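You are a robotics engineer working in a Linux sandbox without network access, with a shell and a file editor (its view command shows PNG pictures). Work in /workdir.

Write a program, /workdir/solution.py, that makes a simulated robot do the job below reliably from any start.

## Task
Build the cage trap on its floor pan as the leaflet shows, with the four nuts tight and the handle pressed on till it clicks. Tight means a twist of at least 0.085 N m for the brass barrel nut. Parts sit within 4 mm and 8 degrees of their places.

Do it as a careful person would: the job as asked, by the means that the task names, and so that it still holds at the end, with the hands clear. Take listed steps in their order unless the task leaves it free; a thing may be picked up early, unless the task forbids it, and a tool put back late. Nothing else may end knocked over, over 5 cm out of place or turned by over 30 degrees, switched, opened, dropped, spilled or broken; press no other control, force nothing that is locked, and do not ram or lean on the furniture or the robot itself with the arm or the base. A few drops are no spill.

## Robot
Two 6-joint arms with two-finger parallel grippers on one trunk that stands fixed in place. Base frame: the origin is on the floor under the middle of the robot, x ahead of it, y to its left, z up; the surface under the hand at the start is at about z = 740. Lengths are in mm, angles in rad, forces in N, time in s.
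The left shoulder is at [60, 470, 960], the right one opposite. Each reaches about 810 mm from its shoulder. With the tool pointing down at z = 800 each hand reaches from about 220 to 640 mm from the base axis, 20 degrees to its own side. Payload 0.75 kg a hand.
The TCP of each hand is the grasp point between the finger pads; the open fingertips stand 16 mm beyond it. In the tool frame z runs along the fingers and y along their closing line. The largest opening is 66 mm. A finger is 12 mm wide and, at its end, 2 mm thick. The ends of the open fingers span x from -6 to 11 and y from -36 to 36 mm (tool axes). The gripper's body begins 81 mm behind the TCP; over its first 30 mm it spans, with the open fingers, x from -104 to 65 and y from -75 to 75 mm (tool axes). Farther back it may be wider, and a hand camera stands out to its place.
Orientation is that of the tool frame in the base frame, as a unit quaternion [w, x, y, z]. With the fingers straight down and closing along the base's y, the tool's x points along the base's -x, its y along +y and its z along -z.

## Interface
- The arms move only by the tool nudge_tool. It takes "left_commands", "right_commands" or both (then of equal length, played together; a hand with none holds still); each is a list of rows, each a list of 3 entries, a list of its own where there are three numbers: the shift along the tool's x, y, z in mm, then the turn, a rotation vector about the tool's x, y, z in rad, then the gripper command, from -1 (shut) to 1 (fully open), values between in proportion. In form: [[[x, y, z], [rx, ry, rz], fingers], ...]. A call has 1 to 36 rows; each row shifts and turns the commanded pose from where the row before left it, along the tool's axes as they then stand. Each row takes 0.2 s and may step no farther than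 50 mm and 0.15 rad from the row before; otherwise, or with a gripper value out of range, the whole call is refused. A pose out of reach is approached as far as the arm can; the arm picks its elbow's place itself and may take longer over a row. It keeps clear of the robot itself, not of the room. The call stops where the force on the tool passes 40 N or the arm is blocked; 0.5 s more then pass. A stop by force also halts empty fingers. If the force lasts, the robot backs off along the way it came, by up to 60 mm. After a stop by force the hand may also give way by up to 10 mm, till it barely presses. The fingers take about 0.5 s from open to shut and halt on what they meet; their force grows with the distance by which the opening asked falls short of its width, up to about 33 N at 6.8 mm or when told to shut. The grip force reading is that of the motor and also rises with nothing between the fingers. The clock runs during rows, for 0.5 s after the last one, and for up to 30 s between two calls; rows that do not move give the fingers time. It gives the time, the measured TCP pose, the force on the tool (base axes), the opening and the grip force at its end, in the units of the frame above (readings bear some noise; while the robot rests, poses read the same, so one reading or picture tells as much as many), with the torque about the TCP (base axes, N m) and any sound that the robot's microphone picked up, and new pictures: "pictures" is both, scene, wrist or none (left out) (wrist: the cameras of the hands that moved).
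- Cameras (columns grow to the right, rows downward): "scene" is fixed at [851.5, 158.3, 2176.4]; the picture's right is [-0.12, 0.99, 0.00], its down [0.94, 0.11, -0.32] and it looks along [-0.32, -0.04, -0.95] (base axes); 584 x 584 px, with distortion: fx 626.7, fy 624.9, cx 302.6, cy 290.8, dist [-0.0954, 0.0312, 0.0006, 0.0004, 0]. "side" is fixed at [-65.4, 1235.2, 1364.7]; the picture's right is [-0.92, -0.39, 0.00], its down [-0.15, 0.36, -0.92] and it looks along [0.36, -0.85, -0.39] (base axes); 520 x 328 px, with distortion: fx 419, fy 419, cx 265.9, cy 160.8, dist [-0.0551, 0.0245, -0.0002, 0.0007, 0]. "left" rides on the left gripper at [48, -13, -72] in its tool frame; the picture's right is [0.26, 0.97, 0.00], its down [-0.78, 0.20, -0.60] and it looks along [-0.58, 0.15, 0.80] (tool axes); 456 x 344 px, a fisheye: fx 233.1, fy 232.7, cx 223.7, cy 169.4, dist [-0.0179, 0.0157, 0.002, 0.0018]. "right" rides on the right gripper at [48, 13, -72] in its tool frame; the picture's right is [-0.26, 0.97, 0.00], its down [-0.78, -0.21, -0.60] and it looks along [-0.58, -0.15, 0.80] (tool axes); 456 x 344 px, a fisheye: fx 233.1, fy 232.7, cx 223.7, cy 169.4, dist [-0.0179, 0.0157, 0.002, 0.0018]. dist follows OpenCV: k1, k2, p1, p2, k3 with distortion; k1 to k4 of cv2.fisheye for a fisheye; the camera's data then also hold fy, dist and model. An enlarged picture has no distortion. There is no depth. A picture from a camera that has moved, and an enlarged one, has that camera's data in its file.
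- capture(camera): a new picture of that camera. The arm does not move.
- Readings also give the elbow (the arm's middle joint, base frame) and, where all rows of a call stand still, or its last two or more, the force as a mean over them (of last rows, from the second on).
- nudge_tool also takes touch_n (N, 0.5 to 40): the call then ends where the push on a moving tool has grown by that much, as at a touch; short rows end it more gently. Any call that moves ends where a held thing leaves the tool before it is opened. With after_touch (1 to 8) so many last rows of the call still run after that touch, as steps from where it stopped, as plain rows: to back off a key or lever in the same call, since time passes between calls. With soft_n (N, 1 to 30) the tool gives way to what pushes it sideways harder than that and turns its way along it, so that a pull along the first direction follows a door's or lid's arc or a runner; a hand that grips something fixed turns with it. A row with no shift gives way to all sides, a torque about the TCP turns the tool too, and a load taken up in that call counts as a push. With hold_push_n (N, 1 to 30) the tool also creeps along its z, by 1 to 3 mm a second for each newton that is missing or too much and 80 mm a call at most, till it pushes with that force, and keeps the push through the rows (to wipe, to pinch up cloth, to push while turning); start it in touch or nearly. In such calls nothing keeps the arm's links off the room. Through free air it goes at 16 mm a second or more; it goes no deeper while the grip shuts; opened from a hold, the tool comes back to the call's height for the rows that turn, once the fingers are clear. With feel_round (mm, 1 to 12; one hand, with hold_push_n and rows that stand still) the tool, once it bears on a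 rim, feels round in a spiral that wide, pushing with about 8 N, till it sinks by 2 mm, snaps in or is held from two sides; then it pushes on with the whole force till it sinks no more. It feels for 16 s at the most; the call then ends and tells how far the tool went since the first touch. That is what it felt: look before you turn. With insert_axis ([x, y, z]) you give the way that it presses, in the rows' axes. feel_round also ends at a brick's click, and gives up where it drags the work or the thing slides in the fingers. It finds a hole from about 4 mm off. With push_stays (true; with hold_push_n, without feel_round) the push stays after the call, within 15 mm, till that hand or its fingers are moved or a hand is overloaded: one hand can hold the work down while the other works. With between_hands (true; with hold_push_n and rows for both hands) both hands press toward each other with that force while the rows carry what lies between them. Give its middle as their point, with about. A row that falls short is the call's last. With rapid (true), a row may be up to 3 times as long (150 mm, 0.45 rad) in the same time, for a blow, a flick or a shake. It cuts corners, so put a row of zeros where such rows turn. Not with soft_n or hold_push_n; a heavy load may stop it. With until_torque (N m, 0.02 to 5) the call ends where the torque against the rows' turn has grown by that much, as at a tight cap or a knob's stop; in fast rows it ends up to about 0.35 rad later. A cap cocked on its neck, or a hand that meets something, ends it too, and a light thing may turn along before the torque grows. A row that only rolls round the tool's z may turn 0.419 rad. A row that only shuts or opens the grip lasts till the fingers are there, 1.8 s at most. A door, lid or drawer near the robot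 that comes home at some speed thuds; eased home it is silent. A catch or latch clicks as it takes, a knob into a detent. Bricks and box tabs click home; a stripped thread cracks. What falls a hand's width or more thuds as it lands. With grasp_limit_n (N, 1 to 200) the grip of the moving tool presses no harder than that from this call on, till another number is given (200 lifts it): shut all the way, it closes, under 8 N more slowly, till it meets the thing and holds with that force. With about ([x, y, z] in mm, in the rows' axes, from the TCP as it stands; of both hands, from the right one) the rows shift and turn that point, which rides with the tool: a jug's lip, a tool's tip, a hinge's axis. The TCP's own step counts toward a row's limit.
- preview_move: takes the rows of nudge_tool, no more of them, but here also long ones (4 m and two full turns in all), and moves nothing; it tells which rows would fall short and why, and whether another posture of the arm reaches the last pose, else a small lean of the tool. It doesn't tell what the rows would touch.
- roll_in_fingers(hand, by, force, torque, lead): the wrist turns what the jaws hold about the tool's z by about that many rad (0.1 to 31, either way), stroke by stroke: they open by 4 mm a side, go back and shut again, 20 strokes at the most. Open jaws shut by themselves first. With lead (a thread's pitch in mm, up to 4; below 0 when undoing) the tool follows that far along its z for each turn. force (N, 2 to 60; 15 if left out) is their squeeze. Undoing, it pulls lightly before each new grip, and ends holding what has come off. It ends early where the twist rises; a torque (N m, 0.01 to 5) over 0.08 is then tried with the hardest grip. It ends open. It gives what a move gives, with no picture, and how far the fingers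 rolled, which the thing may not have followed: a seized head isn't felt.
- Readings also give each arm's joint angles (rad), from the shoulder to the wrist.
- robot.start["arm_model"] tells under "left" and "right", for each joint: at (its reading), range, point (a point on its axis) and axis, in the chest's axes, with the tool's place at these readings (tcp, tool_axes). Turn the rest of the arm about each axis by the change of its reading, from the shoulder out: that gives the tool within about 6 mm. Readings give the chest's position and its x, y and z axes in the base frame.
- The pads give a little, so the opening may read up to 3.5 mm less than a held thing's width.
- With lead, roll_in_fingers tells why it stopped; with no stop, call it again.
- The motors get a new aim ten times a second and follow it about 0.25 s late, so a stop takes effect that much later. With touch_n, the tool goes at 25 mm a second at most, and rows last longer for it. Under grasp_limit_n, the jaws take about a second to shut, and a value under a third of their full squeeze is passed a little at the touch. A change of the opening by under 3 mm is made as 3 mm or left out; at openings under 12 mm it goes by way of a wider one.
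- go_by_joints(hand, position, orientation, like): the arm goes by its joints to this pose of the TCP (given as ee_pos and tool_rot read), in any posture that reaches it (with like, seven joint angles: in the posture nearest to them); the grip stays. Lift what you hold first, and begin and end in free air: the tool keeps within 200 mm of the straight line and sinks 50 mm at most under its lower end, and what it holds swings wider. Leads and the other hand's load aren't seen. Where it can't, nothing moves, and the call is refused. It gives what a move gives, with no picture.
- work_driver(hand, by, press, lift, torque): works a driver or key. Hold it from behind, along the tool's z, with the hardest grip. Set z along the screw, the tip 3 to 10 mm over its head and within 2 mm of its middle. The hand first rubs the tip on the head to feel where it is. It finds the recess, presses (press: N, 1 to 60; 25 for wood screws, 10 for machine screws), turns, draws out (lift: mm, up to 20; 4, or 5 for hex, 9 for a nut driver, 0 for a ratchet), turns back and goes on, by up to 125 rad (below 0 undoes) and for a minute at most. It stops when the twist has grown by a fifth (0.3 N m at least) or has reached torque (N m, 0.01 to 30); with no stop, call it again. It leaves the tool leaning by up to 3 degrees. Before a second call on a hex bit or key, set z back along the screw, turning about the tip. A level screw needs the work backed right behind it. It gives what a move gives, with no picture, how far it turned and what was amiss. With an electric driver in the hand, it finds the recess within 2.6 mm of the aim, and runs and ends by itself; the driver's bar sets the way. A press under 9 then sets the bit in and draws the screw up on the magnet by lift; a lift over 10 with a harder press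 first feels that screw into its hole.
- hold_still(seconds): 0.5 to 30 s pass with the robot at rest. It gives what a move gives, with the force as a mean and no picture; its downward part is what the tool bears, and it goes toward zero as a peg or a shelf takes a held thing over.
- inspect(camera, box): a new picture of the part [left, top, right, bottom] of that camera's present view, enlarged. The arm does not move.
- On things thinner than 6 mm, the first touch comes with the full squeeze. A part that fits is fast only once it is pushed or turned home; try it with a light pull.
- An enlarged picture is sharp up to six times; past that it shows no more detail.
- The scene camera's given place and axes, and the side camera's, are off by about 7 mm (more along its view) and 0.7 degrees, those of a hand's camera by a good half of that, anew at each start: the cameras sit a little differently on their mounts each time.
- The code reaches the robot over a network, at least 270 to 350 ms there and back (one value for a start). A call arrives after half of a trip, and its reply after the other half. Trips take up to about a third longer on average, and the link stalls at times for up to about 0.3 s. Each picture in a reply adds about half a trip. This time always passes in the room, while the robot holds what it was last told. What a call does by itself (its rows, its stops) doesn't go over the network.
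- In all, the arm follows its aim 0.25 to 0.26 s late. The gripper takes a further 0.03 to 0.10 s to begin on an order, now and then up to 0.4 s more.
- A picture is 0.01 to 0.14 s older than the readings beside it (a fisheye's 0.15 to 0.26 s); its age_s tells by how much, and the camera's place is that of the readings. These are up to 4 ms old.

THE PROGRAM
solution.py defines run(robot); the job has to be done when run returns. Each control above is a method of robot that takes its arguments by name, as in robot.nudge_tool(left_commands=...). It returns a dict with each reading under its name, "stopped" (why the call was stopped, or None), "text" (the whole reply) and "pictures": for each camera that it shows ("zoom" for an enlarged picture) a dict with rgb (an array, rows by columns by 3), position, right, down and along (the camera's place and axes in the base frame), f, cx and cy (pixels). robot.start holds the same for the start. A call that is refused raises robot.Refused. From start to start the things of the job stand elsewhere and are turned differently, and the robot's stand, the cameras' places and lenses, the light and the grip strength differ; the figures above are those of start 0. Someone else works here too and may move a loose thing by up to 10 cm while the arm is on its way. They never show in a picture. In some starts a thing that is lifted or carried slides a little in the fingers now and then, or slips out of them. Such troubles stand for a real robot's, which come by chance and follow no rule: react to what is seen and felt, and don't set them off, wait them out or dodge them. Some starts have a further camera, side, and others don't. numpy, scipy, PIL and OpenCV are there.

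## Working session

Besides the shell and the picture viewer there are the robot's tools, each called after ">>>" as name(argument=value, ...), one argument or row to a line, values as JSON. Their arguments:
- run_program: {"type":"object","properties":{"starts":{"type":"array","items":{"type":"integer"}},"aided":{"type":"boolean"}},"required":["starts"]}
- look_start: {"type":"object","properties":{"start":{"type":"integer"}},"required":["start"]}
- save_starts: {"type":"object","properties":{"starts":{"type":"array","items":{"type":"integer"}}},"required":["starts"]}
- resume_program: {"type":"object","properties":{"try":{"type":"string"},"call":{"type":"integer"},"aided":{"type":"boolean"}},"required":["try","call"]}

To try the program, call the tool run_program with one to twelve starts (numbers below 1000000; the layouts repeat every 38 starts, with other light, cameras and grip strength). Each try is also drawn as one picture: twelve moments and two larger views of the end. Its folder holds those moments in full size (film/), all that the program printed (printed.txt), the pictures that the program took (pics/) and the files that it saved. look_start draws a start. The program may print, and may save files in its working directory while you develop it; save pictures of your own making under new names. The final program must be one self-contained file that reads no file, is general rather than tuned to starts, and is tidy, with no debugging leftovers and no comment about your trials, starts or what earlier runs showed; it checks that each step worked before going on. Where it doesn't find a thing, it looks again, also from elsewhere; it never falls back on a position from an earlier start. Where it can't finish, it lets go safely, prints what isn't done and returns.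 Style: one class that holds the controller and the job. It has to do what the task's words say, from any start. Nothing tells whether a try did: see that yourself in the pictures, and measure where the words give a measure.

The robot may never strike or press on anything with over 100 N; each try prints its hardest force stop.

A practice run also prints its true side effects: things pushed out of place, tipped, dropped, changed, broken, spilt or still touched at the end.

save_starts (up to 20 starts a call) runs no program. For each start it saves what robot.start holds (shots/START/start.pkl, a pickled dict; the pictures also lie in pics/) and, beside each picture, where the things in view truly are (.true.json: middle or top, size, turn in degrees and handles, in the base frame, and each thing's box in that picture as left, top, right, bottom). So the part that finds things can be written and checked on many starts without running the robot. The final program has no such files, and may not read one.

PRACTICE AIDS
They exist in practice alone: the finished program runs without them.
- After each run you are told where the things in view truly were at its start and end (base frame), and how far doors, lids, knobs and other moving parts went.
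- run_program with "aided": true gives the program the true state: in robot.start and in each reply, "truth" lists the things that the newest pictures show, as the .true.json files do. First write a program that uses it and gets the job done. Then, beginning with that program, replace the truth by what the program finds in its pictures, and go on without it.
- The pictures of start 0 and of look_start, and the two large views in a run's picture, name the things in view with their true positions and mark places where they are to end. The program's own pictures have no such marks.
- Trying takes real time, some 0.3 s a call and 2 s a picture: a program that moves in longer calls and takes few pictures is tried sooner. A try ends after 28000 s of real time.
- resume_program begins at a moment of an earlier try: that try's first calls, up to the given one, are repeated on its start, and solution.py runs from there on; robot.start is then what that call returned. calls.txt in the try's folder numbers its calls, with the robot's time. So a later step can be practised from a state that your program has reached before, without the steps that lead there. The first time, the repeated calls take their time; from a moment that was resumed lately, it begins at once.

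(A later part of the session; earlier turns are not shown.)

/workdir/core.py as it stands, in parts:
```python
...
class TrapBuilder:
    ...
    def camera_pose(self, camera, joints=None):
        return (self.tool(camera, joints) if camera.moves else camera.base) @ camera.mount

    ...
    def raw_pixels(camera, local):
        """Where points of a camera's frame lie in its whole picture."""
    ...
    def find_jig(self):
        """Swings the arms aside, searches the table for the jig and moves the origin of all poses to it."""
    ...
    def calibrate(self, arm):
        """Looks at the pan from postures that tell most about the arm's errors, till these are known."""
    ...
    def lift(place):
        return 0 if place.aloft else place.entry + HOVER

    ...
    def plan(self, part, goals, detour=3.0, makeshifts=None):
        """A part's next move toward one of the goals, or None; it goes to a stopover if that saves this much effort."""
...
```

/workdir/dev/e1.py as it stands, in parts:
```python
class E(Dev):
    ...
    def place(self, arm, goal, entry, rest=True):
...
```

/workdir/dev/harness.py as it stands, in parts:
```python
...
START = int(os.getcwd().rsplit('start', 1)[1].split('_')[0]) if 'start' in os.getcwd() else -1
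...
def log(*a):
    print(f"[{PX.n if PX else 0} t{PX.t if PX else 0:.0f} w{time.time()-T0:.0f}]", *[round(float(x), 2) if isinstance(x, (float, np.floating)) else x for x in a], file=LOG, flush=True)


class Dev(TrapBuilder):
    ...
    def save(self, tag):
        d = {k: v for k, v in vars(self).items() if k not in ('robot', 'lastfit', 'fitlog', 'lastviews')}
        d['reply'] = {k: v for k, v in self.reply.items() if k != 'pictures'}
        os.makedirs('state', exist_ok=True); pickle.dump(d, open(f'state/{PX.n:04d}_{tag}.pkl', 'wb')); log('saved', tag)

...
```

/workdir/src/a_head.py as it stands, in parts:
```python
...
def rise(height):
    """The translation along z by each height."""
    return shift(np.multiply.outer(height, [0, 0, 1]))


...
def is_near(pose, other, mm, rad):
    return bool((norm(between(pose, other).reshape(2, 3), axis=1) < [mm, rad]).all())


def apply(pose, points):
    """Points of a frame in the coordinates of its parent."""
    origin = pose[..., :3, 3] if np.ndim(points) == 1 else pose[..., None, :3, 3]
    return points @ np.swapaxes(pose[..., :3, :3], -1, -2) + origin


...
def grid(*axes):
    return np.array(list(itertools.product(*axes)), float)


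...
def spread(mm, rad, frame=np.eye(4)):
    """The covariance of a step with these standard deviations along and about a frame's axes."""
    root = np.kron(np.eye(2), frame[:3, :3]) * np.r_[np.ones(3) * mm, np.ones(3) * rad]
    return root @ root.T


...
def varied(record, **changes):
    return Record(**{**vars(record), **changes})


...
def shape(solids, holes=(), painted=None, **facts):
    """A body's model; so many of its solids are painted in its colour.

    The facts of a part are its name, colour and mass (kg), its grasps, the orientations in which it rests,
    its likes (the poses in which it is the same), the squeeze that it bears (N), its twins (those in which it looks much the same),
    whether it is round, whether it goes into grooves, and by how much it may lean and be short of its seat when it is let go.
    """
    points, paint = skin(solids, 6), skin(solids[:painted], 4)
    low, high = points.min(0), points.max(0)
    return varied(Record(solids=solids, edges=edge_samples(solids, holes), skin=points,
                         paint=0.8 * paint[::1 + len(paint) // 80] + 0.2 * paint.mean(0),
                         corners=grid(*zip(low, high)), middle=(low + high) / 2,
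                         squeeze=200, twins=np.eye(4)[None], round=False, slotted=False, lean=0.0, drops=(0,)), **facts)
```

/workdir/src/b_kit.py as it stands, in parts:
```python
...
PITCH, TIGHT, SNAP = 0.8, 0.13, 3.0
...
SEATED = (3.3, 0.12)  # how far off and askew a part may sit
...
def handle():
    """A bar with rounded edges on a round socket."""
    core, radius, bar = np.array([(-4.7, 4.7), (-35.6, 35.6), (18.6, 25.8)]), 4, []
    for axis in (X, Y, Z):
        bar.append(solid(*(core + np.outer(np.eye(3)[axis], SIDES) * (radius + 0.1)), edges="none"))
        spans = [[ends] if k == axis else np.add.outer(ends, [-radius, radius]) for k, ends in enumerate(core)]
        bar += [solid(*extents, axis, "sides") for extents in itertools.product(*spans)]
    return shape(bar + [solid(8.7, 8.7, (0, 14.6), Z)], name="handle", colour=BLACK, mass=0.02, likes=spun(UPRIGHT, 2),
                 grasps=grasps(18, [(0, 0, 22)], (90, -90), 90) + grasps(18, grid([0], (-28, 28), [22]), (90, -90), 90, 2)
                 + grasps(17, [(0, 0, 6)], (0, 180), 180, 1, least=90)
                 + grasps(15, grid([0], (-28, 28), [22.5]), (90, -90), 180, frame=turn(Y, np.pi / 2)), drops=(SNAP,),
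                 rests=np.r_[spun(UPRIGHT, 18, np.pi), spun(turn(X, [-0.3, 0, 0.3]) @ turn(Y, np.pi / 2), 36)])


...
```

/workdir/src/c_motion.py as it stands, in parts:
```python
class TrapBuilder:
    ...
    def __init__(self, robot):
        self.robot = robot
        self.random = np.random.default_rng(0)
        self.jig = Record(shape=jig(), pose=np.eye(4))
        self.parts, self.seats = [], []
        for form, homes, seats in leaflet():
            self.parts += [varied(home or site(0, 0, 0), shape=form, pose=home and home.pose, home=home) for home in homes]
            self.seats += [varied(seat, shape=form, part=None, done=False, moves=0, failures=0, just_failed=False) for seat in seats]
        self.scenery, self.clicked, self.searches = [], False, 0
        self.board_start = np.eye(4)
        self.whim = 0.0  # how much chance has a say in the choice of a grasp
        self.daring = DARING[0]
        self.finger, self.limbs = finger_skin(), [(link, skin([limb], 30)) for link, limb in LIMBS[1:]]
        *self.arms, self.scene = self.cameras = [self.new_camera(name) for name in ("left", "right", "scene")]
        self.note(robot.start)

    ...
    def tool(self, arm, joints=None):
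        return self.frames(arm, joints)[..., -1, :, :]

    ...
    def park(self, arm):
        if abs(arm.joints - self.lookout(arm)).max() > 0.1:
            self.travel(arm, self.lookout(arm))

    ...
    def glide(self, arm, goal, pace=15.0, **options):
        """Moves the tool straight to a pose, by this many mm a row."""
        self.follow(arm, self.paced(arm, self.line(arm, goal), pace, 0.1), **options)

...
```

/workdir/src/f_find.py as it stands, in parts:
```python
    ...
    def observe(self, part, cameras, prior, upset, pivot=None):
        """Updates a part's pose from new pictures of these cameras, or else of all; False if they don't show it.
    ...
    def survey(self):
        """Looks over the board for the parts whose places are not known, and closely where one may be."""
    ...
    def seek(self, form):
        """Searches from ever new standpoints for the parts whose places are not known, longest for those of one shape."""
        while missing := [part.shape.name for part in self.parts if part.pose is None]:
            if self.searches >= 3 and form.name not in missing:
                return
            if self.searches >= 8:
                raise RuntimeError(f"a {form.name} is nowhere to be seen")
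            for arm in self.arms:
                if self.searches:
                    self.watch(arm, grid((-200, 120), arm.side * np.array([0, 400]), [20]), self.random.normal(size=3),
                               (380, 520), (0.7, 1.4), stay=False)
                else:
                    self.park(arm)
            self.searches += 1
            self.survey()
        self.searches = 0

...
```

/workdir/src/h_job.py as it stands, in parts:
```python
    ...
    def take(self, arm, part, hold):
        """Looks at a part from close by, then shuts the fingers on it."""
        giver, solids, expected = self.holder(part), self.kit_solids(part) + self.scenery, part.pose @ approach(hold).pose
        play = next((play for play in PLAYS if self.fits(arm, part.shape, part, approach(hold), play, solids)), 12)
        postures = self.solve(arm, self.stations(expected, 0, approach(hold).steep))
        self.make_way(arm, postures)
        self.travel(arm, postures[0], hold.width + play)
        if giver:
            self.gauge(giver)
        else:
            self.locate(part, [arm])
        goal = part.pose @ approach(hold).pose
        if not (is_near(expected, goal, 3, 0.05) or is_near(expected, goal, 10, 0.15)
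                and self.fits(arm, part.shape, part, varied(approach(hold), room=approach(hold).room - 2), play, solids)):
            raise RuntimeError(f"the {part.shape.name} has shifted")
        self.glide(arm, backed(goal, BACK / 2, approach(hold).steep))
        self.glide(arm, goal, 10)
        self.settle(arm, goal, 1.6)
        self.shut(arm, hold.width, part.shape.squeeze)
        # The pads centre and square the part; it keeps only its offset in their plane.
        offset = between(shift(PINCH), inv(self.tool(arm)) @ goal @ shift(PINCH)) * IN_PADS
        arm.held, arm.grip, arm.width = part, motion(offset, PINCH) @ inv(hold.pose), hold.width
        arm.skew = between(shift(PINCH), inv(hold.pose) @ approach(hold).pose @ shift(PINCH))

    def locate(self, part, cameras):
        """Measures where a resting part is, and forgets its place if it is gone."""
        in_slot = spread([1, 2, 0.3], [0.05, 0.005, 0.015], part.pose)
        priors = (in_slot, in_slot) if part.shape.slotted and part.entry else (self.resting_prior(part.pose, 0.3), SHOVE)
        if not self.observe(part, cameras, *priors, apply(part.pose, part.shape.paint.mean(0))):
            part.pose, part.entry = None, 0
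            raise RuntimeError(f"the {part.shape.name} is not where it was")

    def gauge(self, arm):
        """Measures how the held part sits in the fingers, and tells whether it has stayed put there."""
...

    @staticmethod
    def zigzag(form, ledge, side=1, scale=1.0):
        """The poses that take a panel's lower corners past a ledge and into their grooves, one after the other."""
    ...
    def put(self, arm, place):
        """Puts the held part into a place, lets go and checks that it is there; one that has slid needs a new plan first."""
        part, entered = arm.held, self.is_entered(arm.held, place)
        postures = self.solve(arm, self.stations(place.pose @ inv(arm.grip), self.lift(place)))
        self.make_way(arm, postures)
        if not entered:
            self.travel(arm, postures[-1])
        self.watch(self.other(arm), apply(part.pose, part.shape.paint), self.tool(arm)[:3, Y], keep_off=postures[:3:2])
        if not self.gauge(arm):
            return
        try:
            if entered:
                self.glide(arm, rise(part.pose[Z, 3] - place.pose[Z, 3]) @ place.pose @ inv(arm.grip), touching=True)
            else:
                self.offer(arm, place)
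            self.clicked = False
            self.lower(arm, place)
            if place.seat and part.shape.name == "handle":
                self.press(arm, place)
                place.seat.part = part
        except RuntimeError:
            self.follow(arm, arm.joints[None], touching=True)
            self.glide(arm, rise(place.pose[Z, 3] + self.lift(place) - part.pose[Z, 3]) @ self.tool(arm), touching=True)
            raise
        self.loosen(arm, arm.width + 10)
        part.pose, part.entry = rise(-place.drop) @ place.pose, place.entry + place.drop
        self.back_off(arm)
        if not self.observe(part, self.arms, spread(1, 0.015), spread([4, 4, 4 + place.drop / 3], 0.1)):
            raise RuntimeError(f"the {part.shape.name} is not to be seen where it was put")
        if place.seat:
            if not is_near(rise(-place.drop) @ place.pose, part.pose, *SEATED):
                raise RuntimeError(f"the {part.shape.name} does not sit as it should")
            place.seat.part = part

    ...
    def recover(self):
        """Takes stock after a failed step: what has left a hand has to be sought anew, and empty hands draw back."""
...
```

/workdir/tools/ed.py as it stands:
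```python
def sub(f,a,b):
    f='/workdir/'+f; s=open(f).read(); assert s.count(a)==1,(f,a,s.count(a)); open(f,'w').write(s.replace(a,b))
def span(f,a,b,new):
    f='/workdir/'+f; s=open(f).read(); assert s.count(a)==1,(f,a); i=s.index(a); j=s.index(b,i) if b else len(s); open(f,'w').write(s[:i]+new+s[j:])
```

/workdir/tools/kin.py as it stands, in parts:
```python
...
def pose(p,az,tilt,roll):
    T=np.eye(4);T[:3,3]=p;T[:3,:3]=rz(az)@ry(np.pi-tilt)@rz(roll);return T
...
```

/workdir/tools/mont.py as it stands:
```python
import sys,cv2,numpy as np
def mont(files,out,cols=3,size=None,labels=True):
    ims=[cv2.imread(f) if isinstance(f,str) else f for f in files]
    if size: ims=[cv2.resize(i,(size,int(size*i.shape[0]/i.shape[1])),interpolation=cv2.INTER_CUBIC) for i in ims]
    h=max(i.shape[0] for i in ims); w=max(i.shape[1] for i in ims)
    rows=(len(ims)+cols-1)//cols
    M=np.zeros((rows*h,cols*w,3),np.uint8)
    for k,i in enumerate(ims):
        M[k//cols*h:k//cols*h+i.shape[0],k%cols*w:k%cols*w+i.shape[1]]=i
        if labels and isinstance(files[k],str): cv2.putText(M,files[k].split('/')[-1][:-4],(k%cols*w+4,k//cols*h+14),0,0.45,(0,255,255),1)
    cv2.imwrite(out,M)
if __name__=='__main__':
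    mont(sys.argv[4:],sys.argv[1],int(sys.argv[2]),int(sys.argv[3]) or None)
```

View /tmp/m.png

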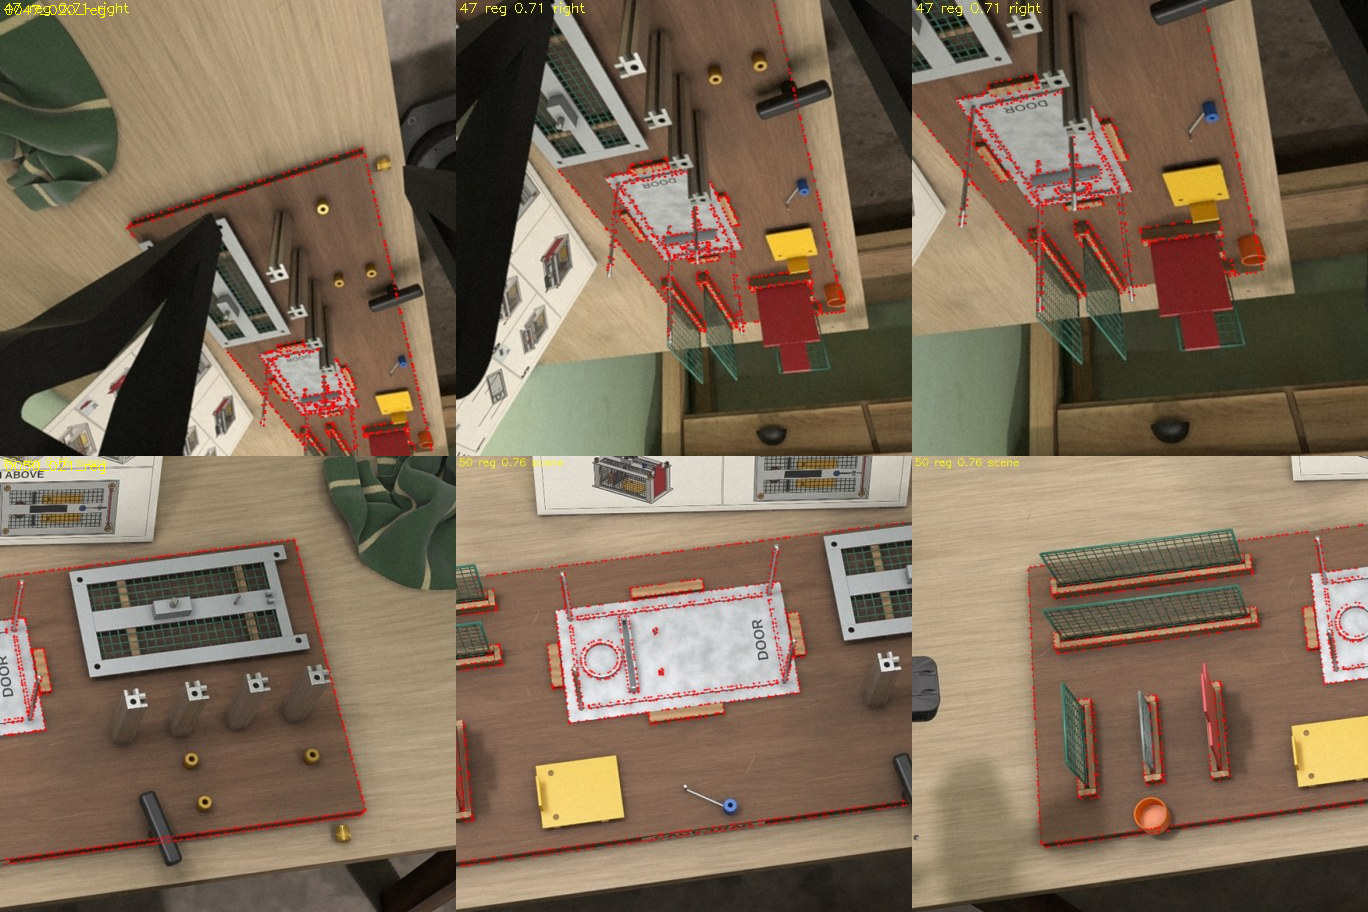

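```bash
cd /workdir; cat tools/off.py tools/t_find.py; cat runs/024_start20/pics/060_zoom.json; ls runs/024_start20/pics | grep png | sed -n 20,75p | tr '\n' ' '; sed -n 40,95p runs/024_start20/replies.txt | cut -c1-110 | awk 'NR<6'; ls dev
```

```text
import sys,pickle,glob,json
sys.path.insert(0,'/workdir')
import core
from core import *
np.set_printoptions(precision=2,suppress=True,linewidth=200)
OFF={0:(0,0),1:(50,50),2:(100,-150),3:(50,-150),4:(0,50),5:(100,-100),6:(50,0),7:(0,-50),8:(0,-50),9:(50,-100),10:(50,-100),11:(50,0),12:(150,0),13:(100,-50),14:(50,-50),15:(0,0),16:(50,-50),17:(50,-50),18:(100,0),19:(50,-150)}
SURV=[1,2,3,4,5,7,10,12,14,16,18,19]
def truth(s):
    o=np.array([470+OFF[s][0],60+OFF[s][1],758.])
    return [dict(t,kit=np.array(t['centre'])-o) for t in json.load(open(f'/workdir/shots/{s}/pics/000_scene.true.json'))['things']]
def load(path,cls=None):
    cls=cls or TrapBuilder
    b=cls.__new__(cls); vars(b).update(pickle.load(open(glob.glob(path)[0],'rb')))
    for v in getattr(b,'V',[]): v.image=v.image.astype(np.float32)
    if isinstance(b.cameras,dict): b.scene=b.cameras['scene']; b.cameras=b.arms+[b.scene]
    return b
from off import *
import time,os
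class B(TrapBuilder):
    def register(self,views): return True
    def look(self,camera,points,margin=12):
        for k,v in enumerate(self.V):
            if v.camera is camera: return self.V.pop(k)
    def pictures(self,cameras,points,margin=12):
        n,p,vs=min(self.C,key=lambda c:norm(c[1][:2,3]-points[0,:2]))
        if norm(p[:2,3]-points[0,:2])>70: print('  stray',points[0],margin); return []
        for v in vs: v.image=v.image.astype(np.float32)
        return vs
    def recognise(self,views,form,spot,*a):
        t=time.time(); fit=super().recognise(views,form,spot,*a); os.environ.get('V') and print(form.name,spot,fit.pose[:3,3],round(fit.match,2)); view=max(views,key=lambda v:len(self.outline(v,form,fit.pose,self.kit_solids()).points))
        im=np.ascontiguousarray(np.clip(view.image,0,255).astype(np.uint8)[:,:,::-1]); c=self.project(view,apply(fit.pose,form.middle)); r=int(view.focal*(8+.6*np.ptp(form.corners,axis=0).max())/norm(spot-view.pose[:3,3])); k=150/(2*r)
        im=cv2.resize(cv2.getRectSubPix(im,(2*r,2*r),tuple(map(float,c))),(150,150),interpolation=cv2.INTER_AREA)
        for u,w in (self.outline(view,form,fit.pose,self.kit_solids()).pixels-c)*k+74.5: cv2.circle(im,(int(u*16),int(w*16)),4,(0,255,0) if fit.match>MATCH else (0,0,255),-1,cv2.LINE_AA,4)
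        cv2.putText(im,f'{self.s} {form.name[-4:]} {fit.match:.2f} {np.degrees(np.arccos(fit.pose[2,2])):.0f}',(2,12),0,.42,(0,255,255)); cv2.putText(im,f'{time.time()-t:.1f}s {fit.count}',(2,146),0,.4,(0,255,255)); ims.append(im)
        for v in views: v.maps={}
        return fit
F=dict(zip('tr cup gd post lp ep roof nut handle lever sh'.split(),[f for f,_,_ in leaflet()]))
ims=[];res=pickle.load(open('v/loose.pkl','rb'))
for s in [int(a) for a in sys.argv[1:]] or (1,2,4,7,10,14,16,19):
    b=load(f'/workdir/runs/014_start{s}/state/*survey.pkl',B); b.s=s; b.parts=[]
    P=lambda k,p=None: b.parts.append(Record(shape=F[k],pose=p))
    for k in range(4): P('post',shift([-85,-200-62*k,0])); P('nut')
    P('roof',shift([45,-300,12]));P('tr',shift([-145,122.5,8]));P('gd',shift([-105,315,0]));P('ep',shift([-105,385,0]));P('sh',shift([-105,245,0]))
    for x in (20,85): P('lp',shift([x,300,0])@turn(Z,np.pi/2))
    P('cup');P('lever');P('handle'); t=time.time()
    b.survey()
    print(s,round(time.time()-t,1),'missing',[p.shape.name for p in b.parts if p.pose is None],end=' err ')
    res[s]=[(p.shape.name,p.pose) for p in b.parts if p.shape.name in('nut','bait cup','lever','handle')]
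    for t in truth(s):
        c=[apply(p.pose,p.shape.middle) for p in b.parts if p.pose is not None and p.shape.name in('nut','bait cup','lever') and t['name'].endswith(p.shape.name)]
        if c: print(t['name'].split()[-1],round(norm(np.array(c)-t['kit'],axis=1).min(),1),end=' ')
    old=pickle.load(open('v/loose2.pkl','rb'))[s]; print('| vs old',end=' ')
    for p in b.parts:
        c=[norm(apply(q,p.shape.skin)[:,None]-apply(p.pose,p.shape.skin),axis=2).min(1).max() for n,q in old if n==p.shape.name and p.pose is not None]
        if c: print(round(min(c),1),end=' ')
    print(len(ims))
from mont import mont
mont(ims,'v/a.png',12)
{"position": [345.0, -562.6, 1092.8], "right": [-0.9335, 0.3555, 0.0466], "down": [0.3182, 0.7618, 0.5644], "along": [0.1651, 0.5416, -0.8242], "f": 427.3, "cx": 209.9, "cy": 20.1, "age_s": 0.227}045_zoom.png 048_zoom.png 050_zoom.png 053_zoom.png 055_zoom.png 057_zoom.png 058_zoom.png 059_zoom.png 060_zoom.png 061_zoom.png 062_zoom.png 063_zoom.png 064_zoom.png 067_zoom.png 068_zoom.png 069_zoom.png 072_zoom.png 073_zoom.png 074_zoom.png 075_zoom.png 076_zoom.png 077_zoom.png 080_zoom.png 081_zoom.png 082_zoom.png 083_zoom.png 084_zoom.png 085_zoom.png 087_zoom.png 089_zoom.png 090_zoom.png 091_zoom.png 092_zoom.png 093_zoom.png 095_zoom.png 096_zoom.png 098_zoom.png 099_zoom.png 100_zoom.png 101_zoom.png 104_zoom.png 105_zoom.png 106_zoom.png 109_zoom.png 110_zoom.png 111_zoom.png 112_zoom.png 115_zoom.png 116_zoom.png 117_zoom.png 118_zoom.png 119_zoom.png 120_zoom.png 121_zoom.png 122_zoom.png 123_zoom.png 40 inspect t=86.5 1.69 times; it has an f, cx and cy of its own
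41 nudge_tool t=91.5 right joints allow a turn about the tool's z of: [4.538, -1.396]
42 inspect t=91.5 2.34 times; it has an f, cx and cy of its own
43 inspect t=91.5 1.82 times; it has an f, cx and cy of its own
44 inspect t=91.5 1.33 times; it has an f, cx and cy of its own
click.py
e1.py
e2.py
e3.py
e4.py
e5.py
hard.py
harness.py
job.py
```

```bash
cd /workdir; python3 - <<'E'
import sys; sys.path.insert(0,'tools')
from ed import *
sub('src/c_motion.py','pose=home and home.pose, home=home) for home in homes]','pose=home and home.pose, home=home, haunts=[]) for home in homes]')
sub('src/h_job.py','''            self.locate(part, [arm])
''','''            self.locate(part, [arm])
            part.haunts = [Record(pose=part.pose, entry=part.entry, drop=0, seat=None)]
''')
sub('src/h_job.py','''        if not self.gauge(arm):
            return
        try:''','''        part.haunts[1:] = [place]
        if not self.gauge(arm):
            return
        try:''')
sub('src/h_job.py','''if place.seat and part.shape.name == "handle":''','''if place.seat and part.shape.snaps:''')
span('src/h_job.py','''        if not self.observe(part, self.arms, spread(1, 0.015), spread([4, 4, 4 + place.drop / 3], 0.1)):''','''    @staticmethod
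    def is_entered''','''        if not self.confirm(part, place, self.arms):
            raise RuntimeError(f"the {part.shape.name} is not to be seen where it was put")
        if place.seat and not place.seat.part:
            raise RuntimeError(f"the {part.shape.name} does not sit as it should")

    def confirm(self, part, place, cameras):
        """Whether a part is to be seen about a place. If that is a seat, and it sits well there, it now fills it."""
        rest = rise(-place.drop) @ place.pose
        part.pose, part.entry = rest, place.entry + place.drop
        seen = self.observe(part, cameras, spread(1, 0.015), spread([4, 4, 4 + place.drop / 3], 0.1))
        if seen and place.seat and not part.shape.snaps and is_near(rest, part.pose, *SEATED):
            place.seat.part = part
        return seen

''')
sub('src/a_head.py','slotted=False, lean=0.0','slotted=False, snaps=False, lean=0.0')
sub('src/b_kit.py','drops=(SNAP,),','drops=(SNAP,), snaps=True,')
sub('src/f_find.py','''        while missing := [part.shape.name for part in self.parts if part.pose is None]:''','''        for part in self.parts:
            if part.pose is None and not any(self.confirm(part, place, self.cameras) for place in part.haunts[::-1]):
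                part.pose, part.entry = None, 0
        while missing := [part.shape.name for part in self.parts if part.pose is None]:''')
E
cat > dev/screen.py <<'E'
def mosaic(b, c):
    local = apply(inv(b.camera_pose(c)), grid(np.arange(-260, 201, 20), np.arange(-500, 501, 20), (-18, 40)))
    local = local[local[:, 2] > 0.4 * norm(local, axis=1)]
    size = np.array(c.lens['rgb'].shape[1::-1]); px = b.raw_pixels(c, local); px = px[((px > 0) & (px < size)).all(1)]
    side = 104 if c.moves else 132; step = side - 12; out = []
    for cell in np.unique((px - px.min(0)) // step, axis=0):
        corner = np.clip(px.min(0) + cell * step - 6, 0, size - side)
        p = b.robot.inspect(camera=c.name, box=[int(v) for v in (*corner, *(corner + side))])['pictures']['zoom']
        out.append(dict(jpg=cv2.imencode('.jpg', p['rgb'], [1, 97])[1], f=p['f'], cx=p['cx'], cy=p['cy'], box=[int(v) for v in (*corner, *(corner + side))]))
    return dict(camera=c.name, joints=[a.joints for a in b.arms], tiles=out)


def run(robot):
    b = Dev(robot)
    try:
        b.find_jig()
        for arm in b.arms: b.calibrate(arm); b.park(arm)
        b.M = [mosaic(b, c) for c in b.cameras]
        b.save('screen'); b.M = []
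        if START in (20, 23):
            b.survey()
            for p in b.parts:
                if not p.home and p.pose is not None and p.pose[0, 3] > 150: p.pose = None
            for part in [p for p in b.parts if p.home][::-1 if START == 20 else 1]:
                try:
                    if part.pose is None: continue
                    log('=====', part.shape.name)
                    m = b.plan(part, [varied(part.home, seat=None)], 99)
                    b.take(m.arm, part, m.hold)
                    b.glide(m.arm, rise(b.lift(part)) @ b.tool(m.arm), touching=True); part.entry = 0
                    b.glide(m.arm, rise(60) @ b.tool(m.arm))
                    b.put(m.arm, m.place)
                    if m.arm.held: b.put(m.arm, m.place)
                except RuntimeError as e:
                    print(part.shape.name, str(e)[:70])
                    b.recover(); b.robot.capture(camera='scene')
                    if part.pose is None and not any(b.confirm(part, place, b.cameras) for place in part.haunts[::-1]):
                        part.pose = None; print('  not back')
            for arm in b.arms: b.park(arm)
            b.M = [mosaic(b, c) for c in b.cameras]; b.save('after')
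    except Exception:
        log(traceback.format_exc()); print(traceback.format_exc()[-300:])
    log('END')
E
python3 tools/build.py dev screen
```

```text
(no output)
```

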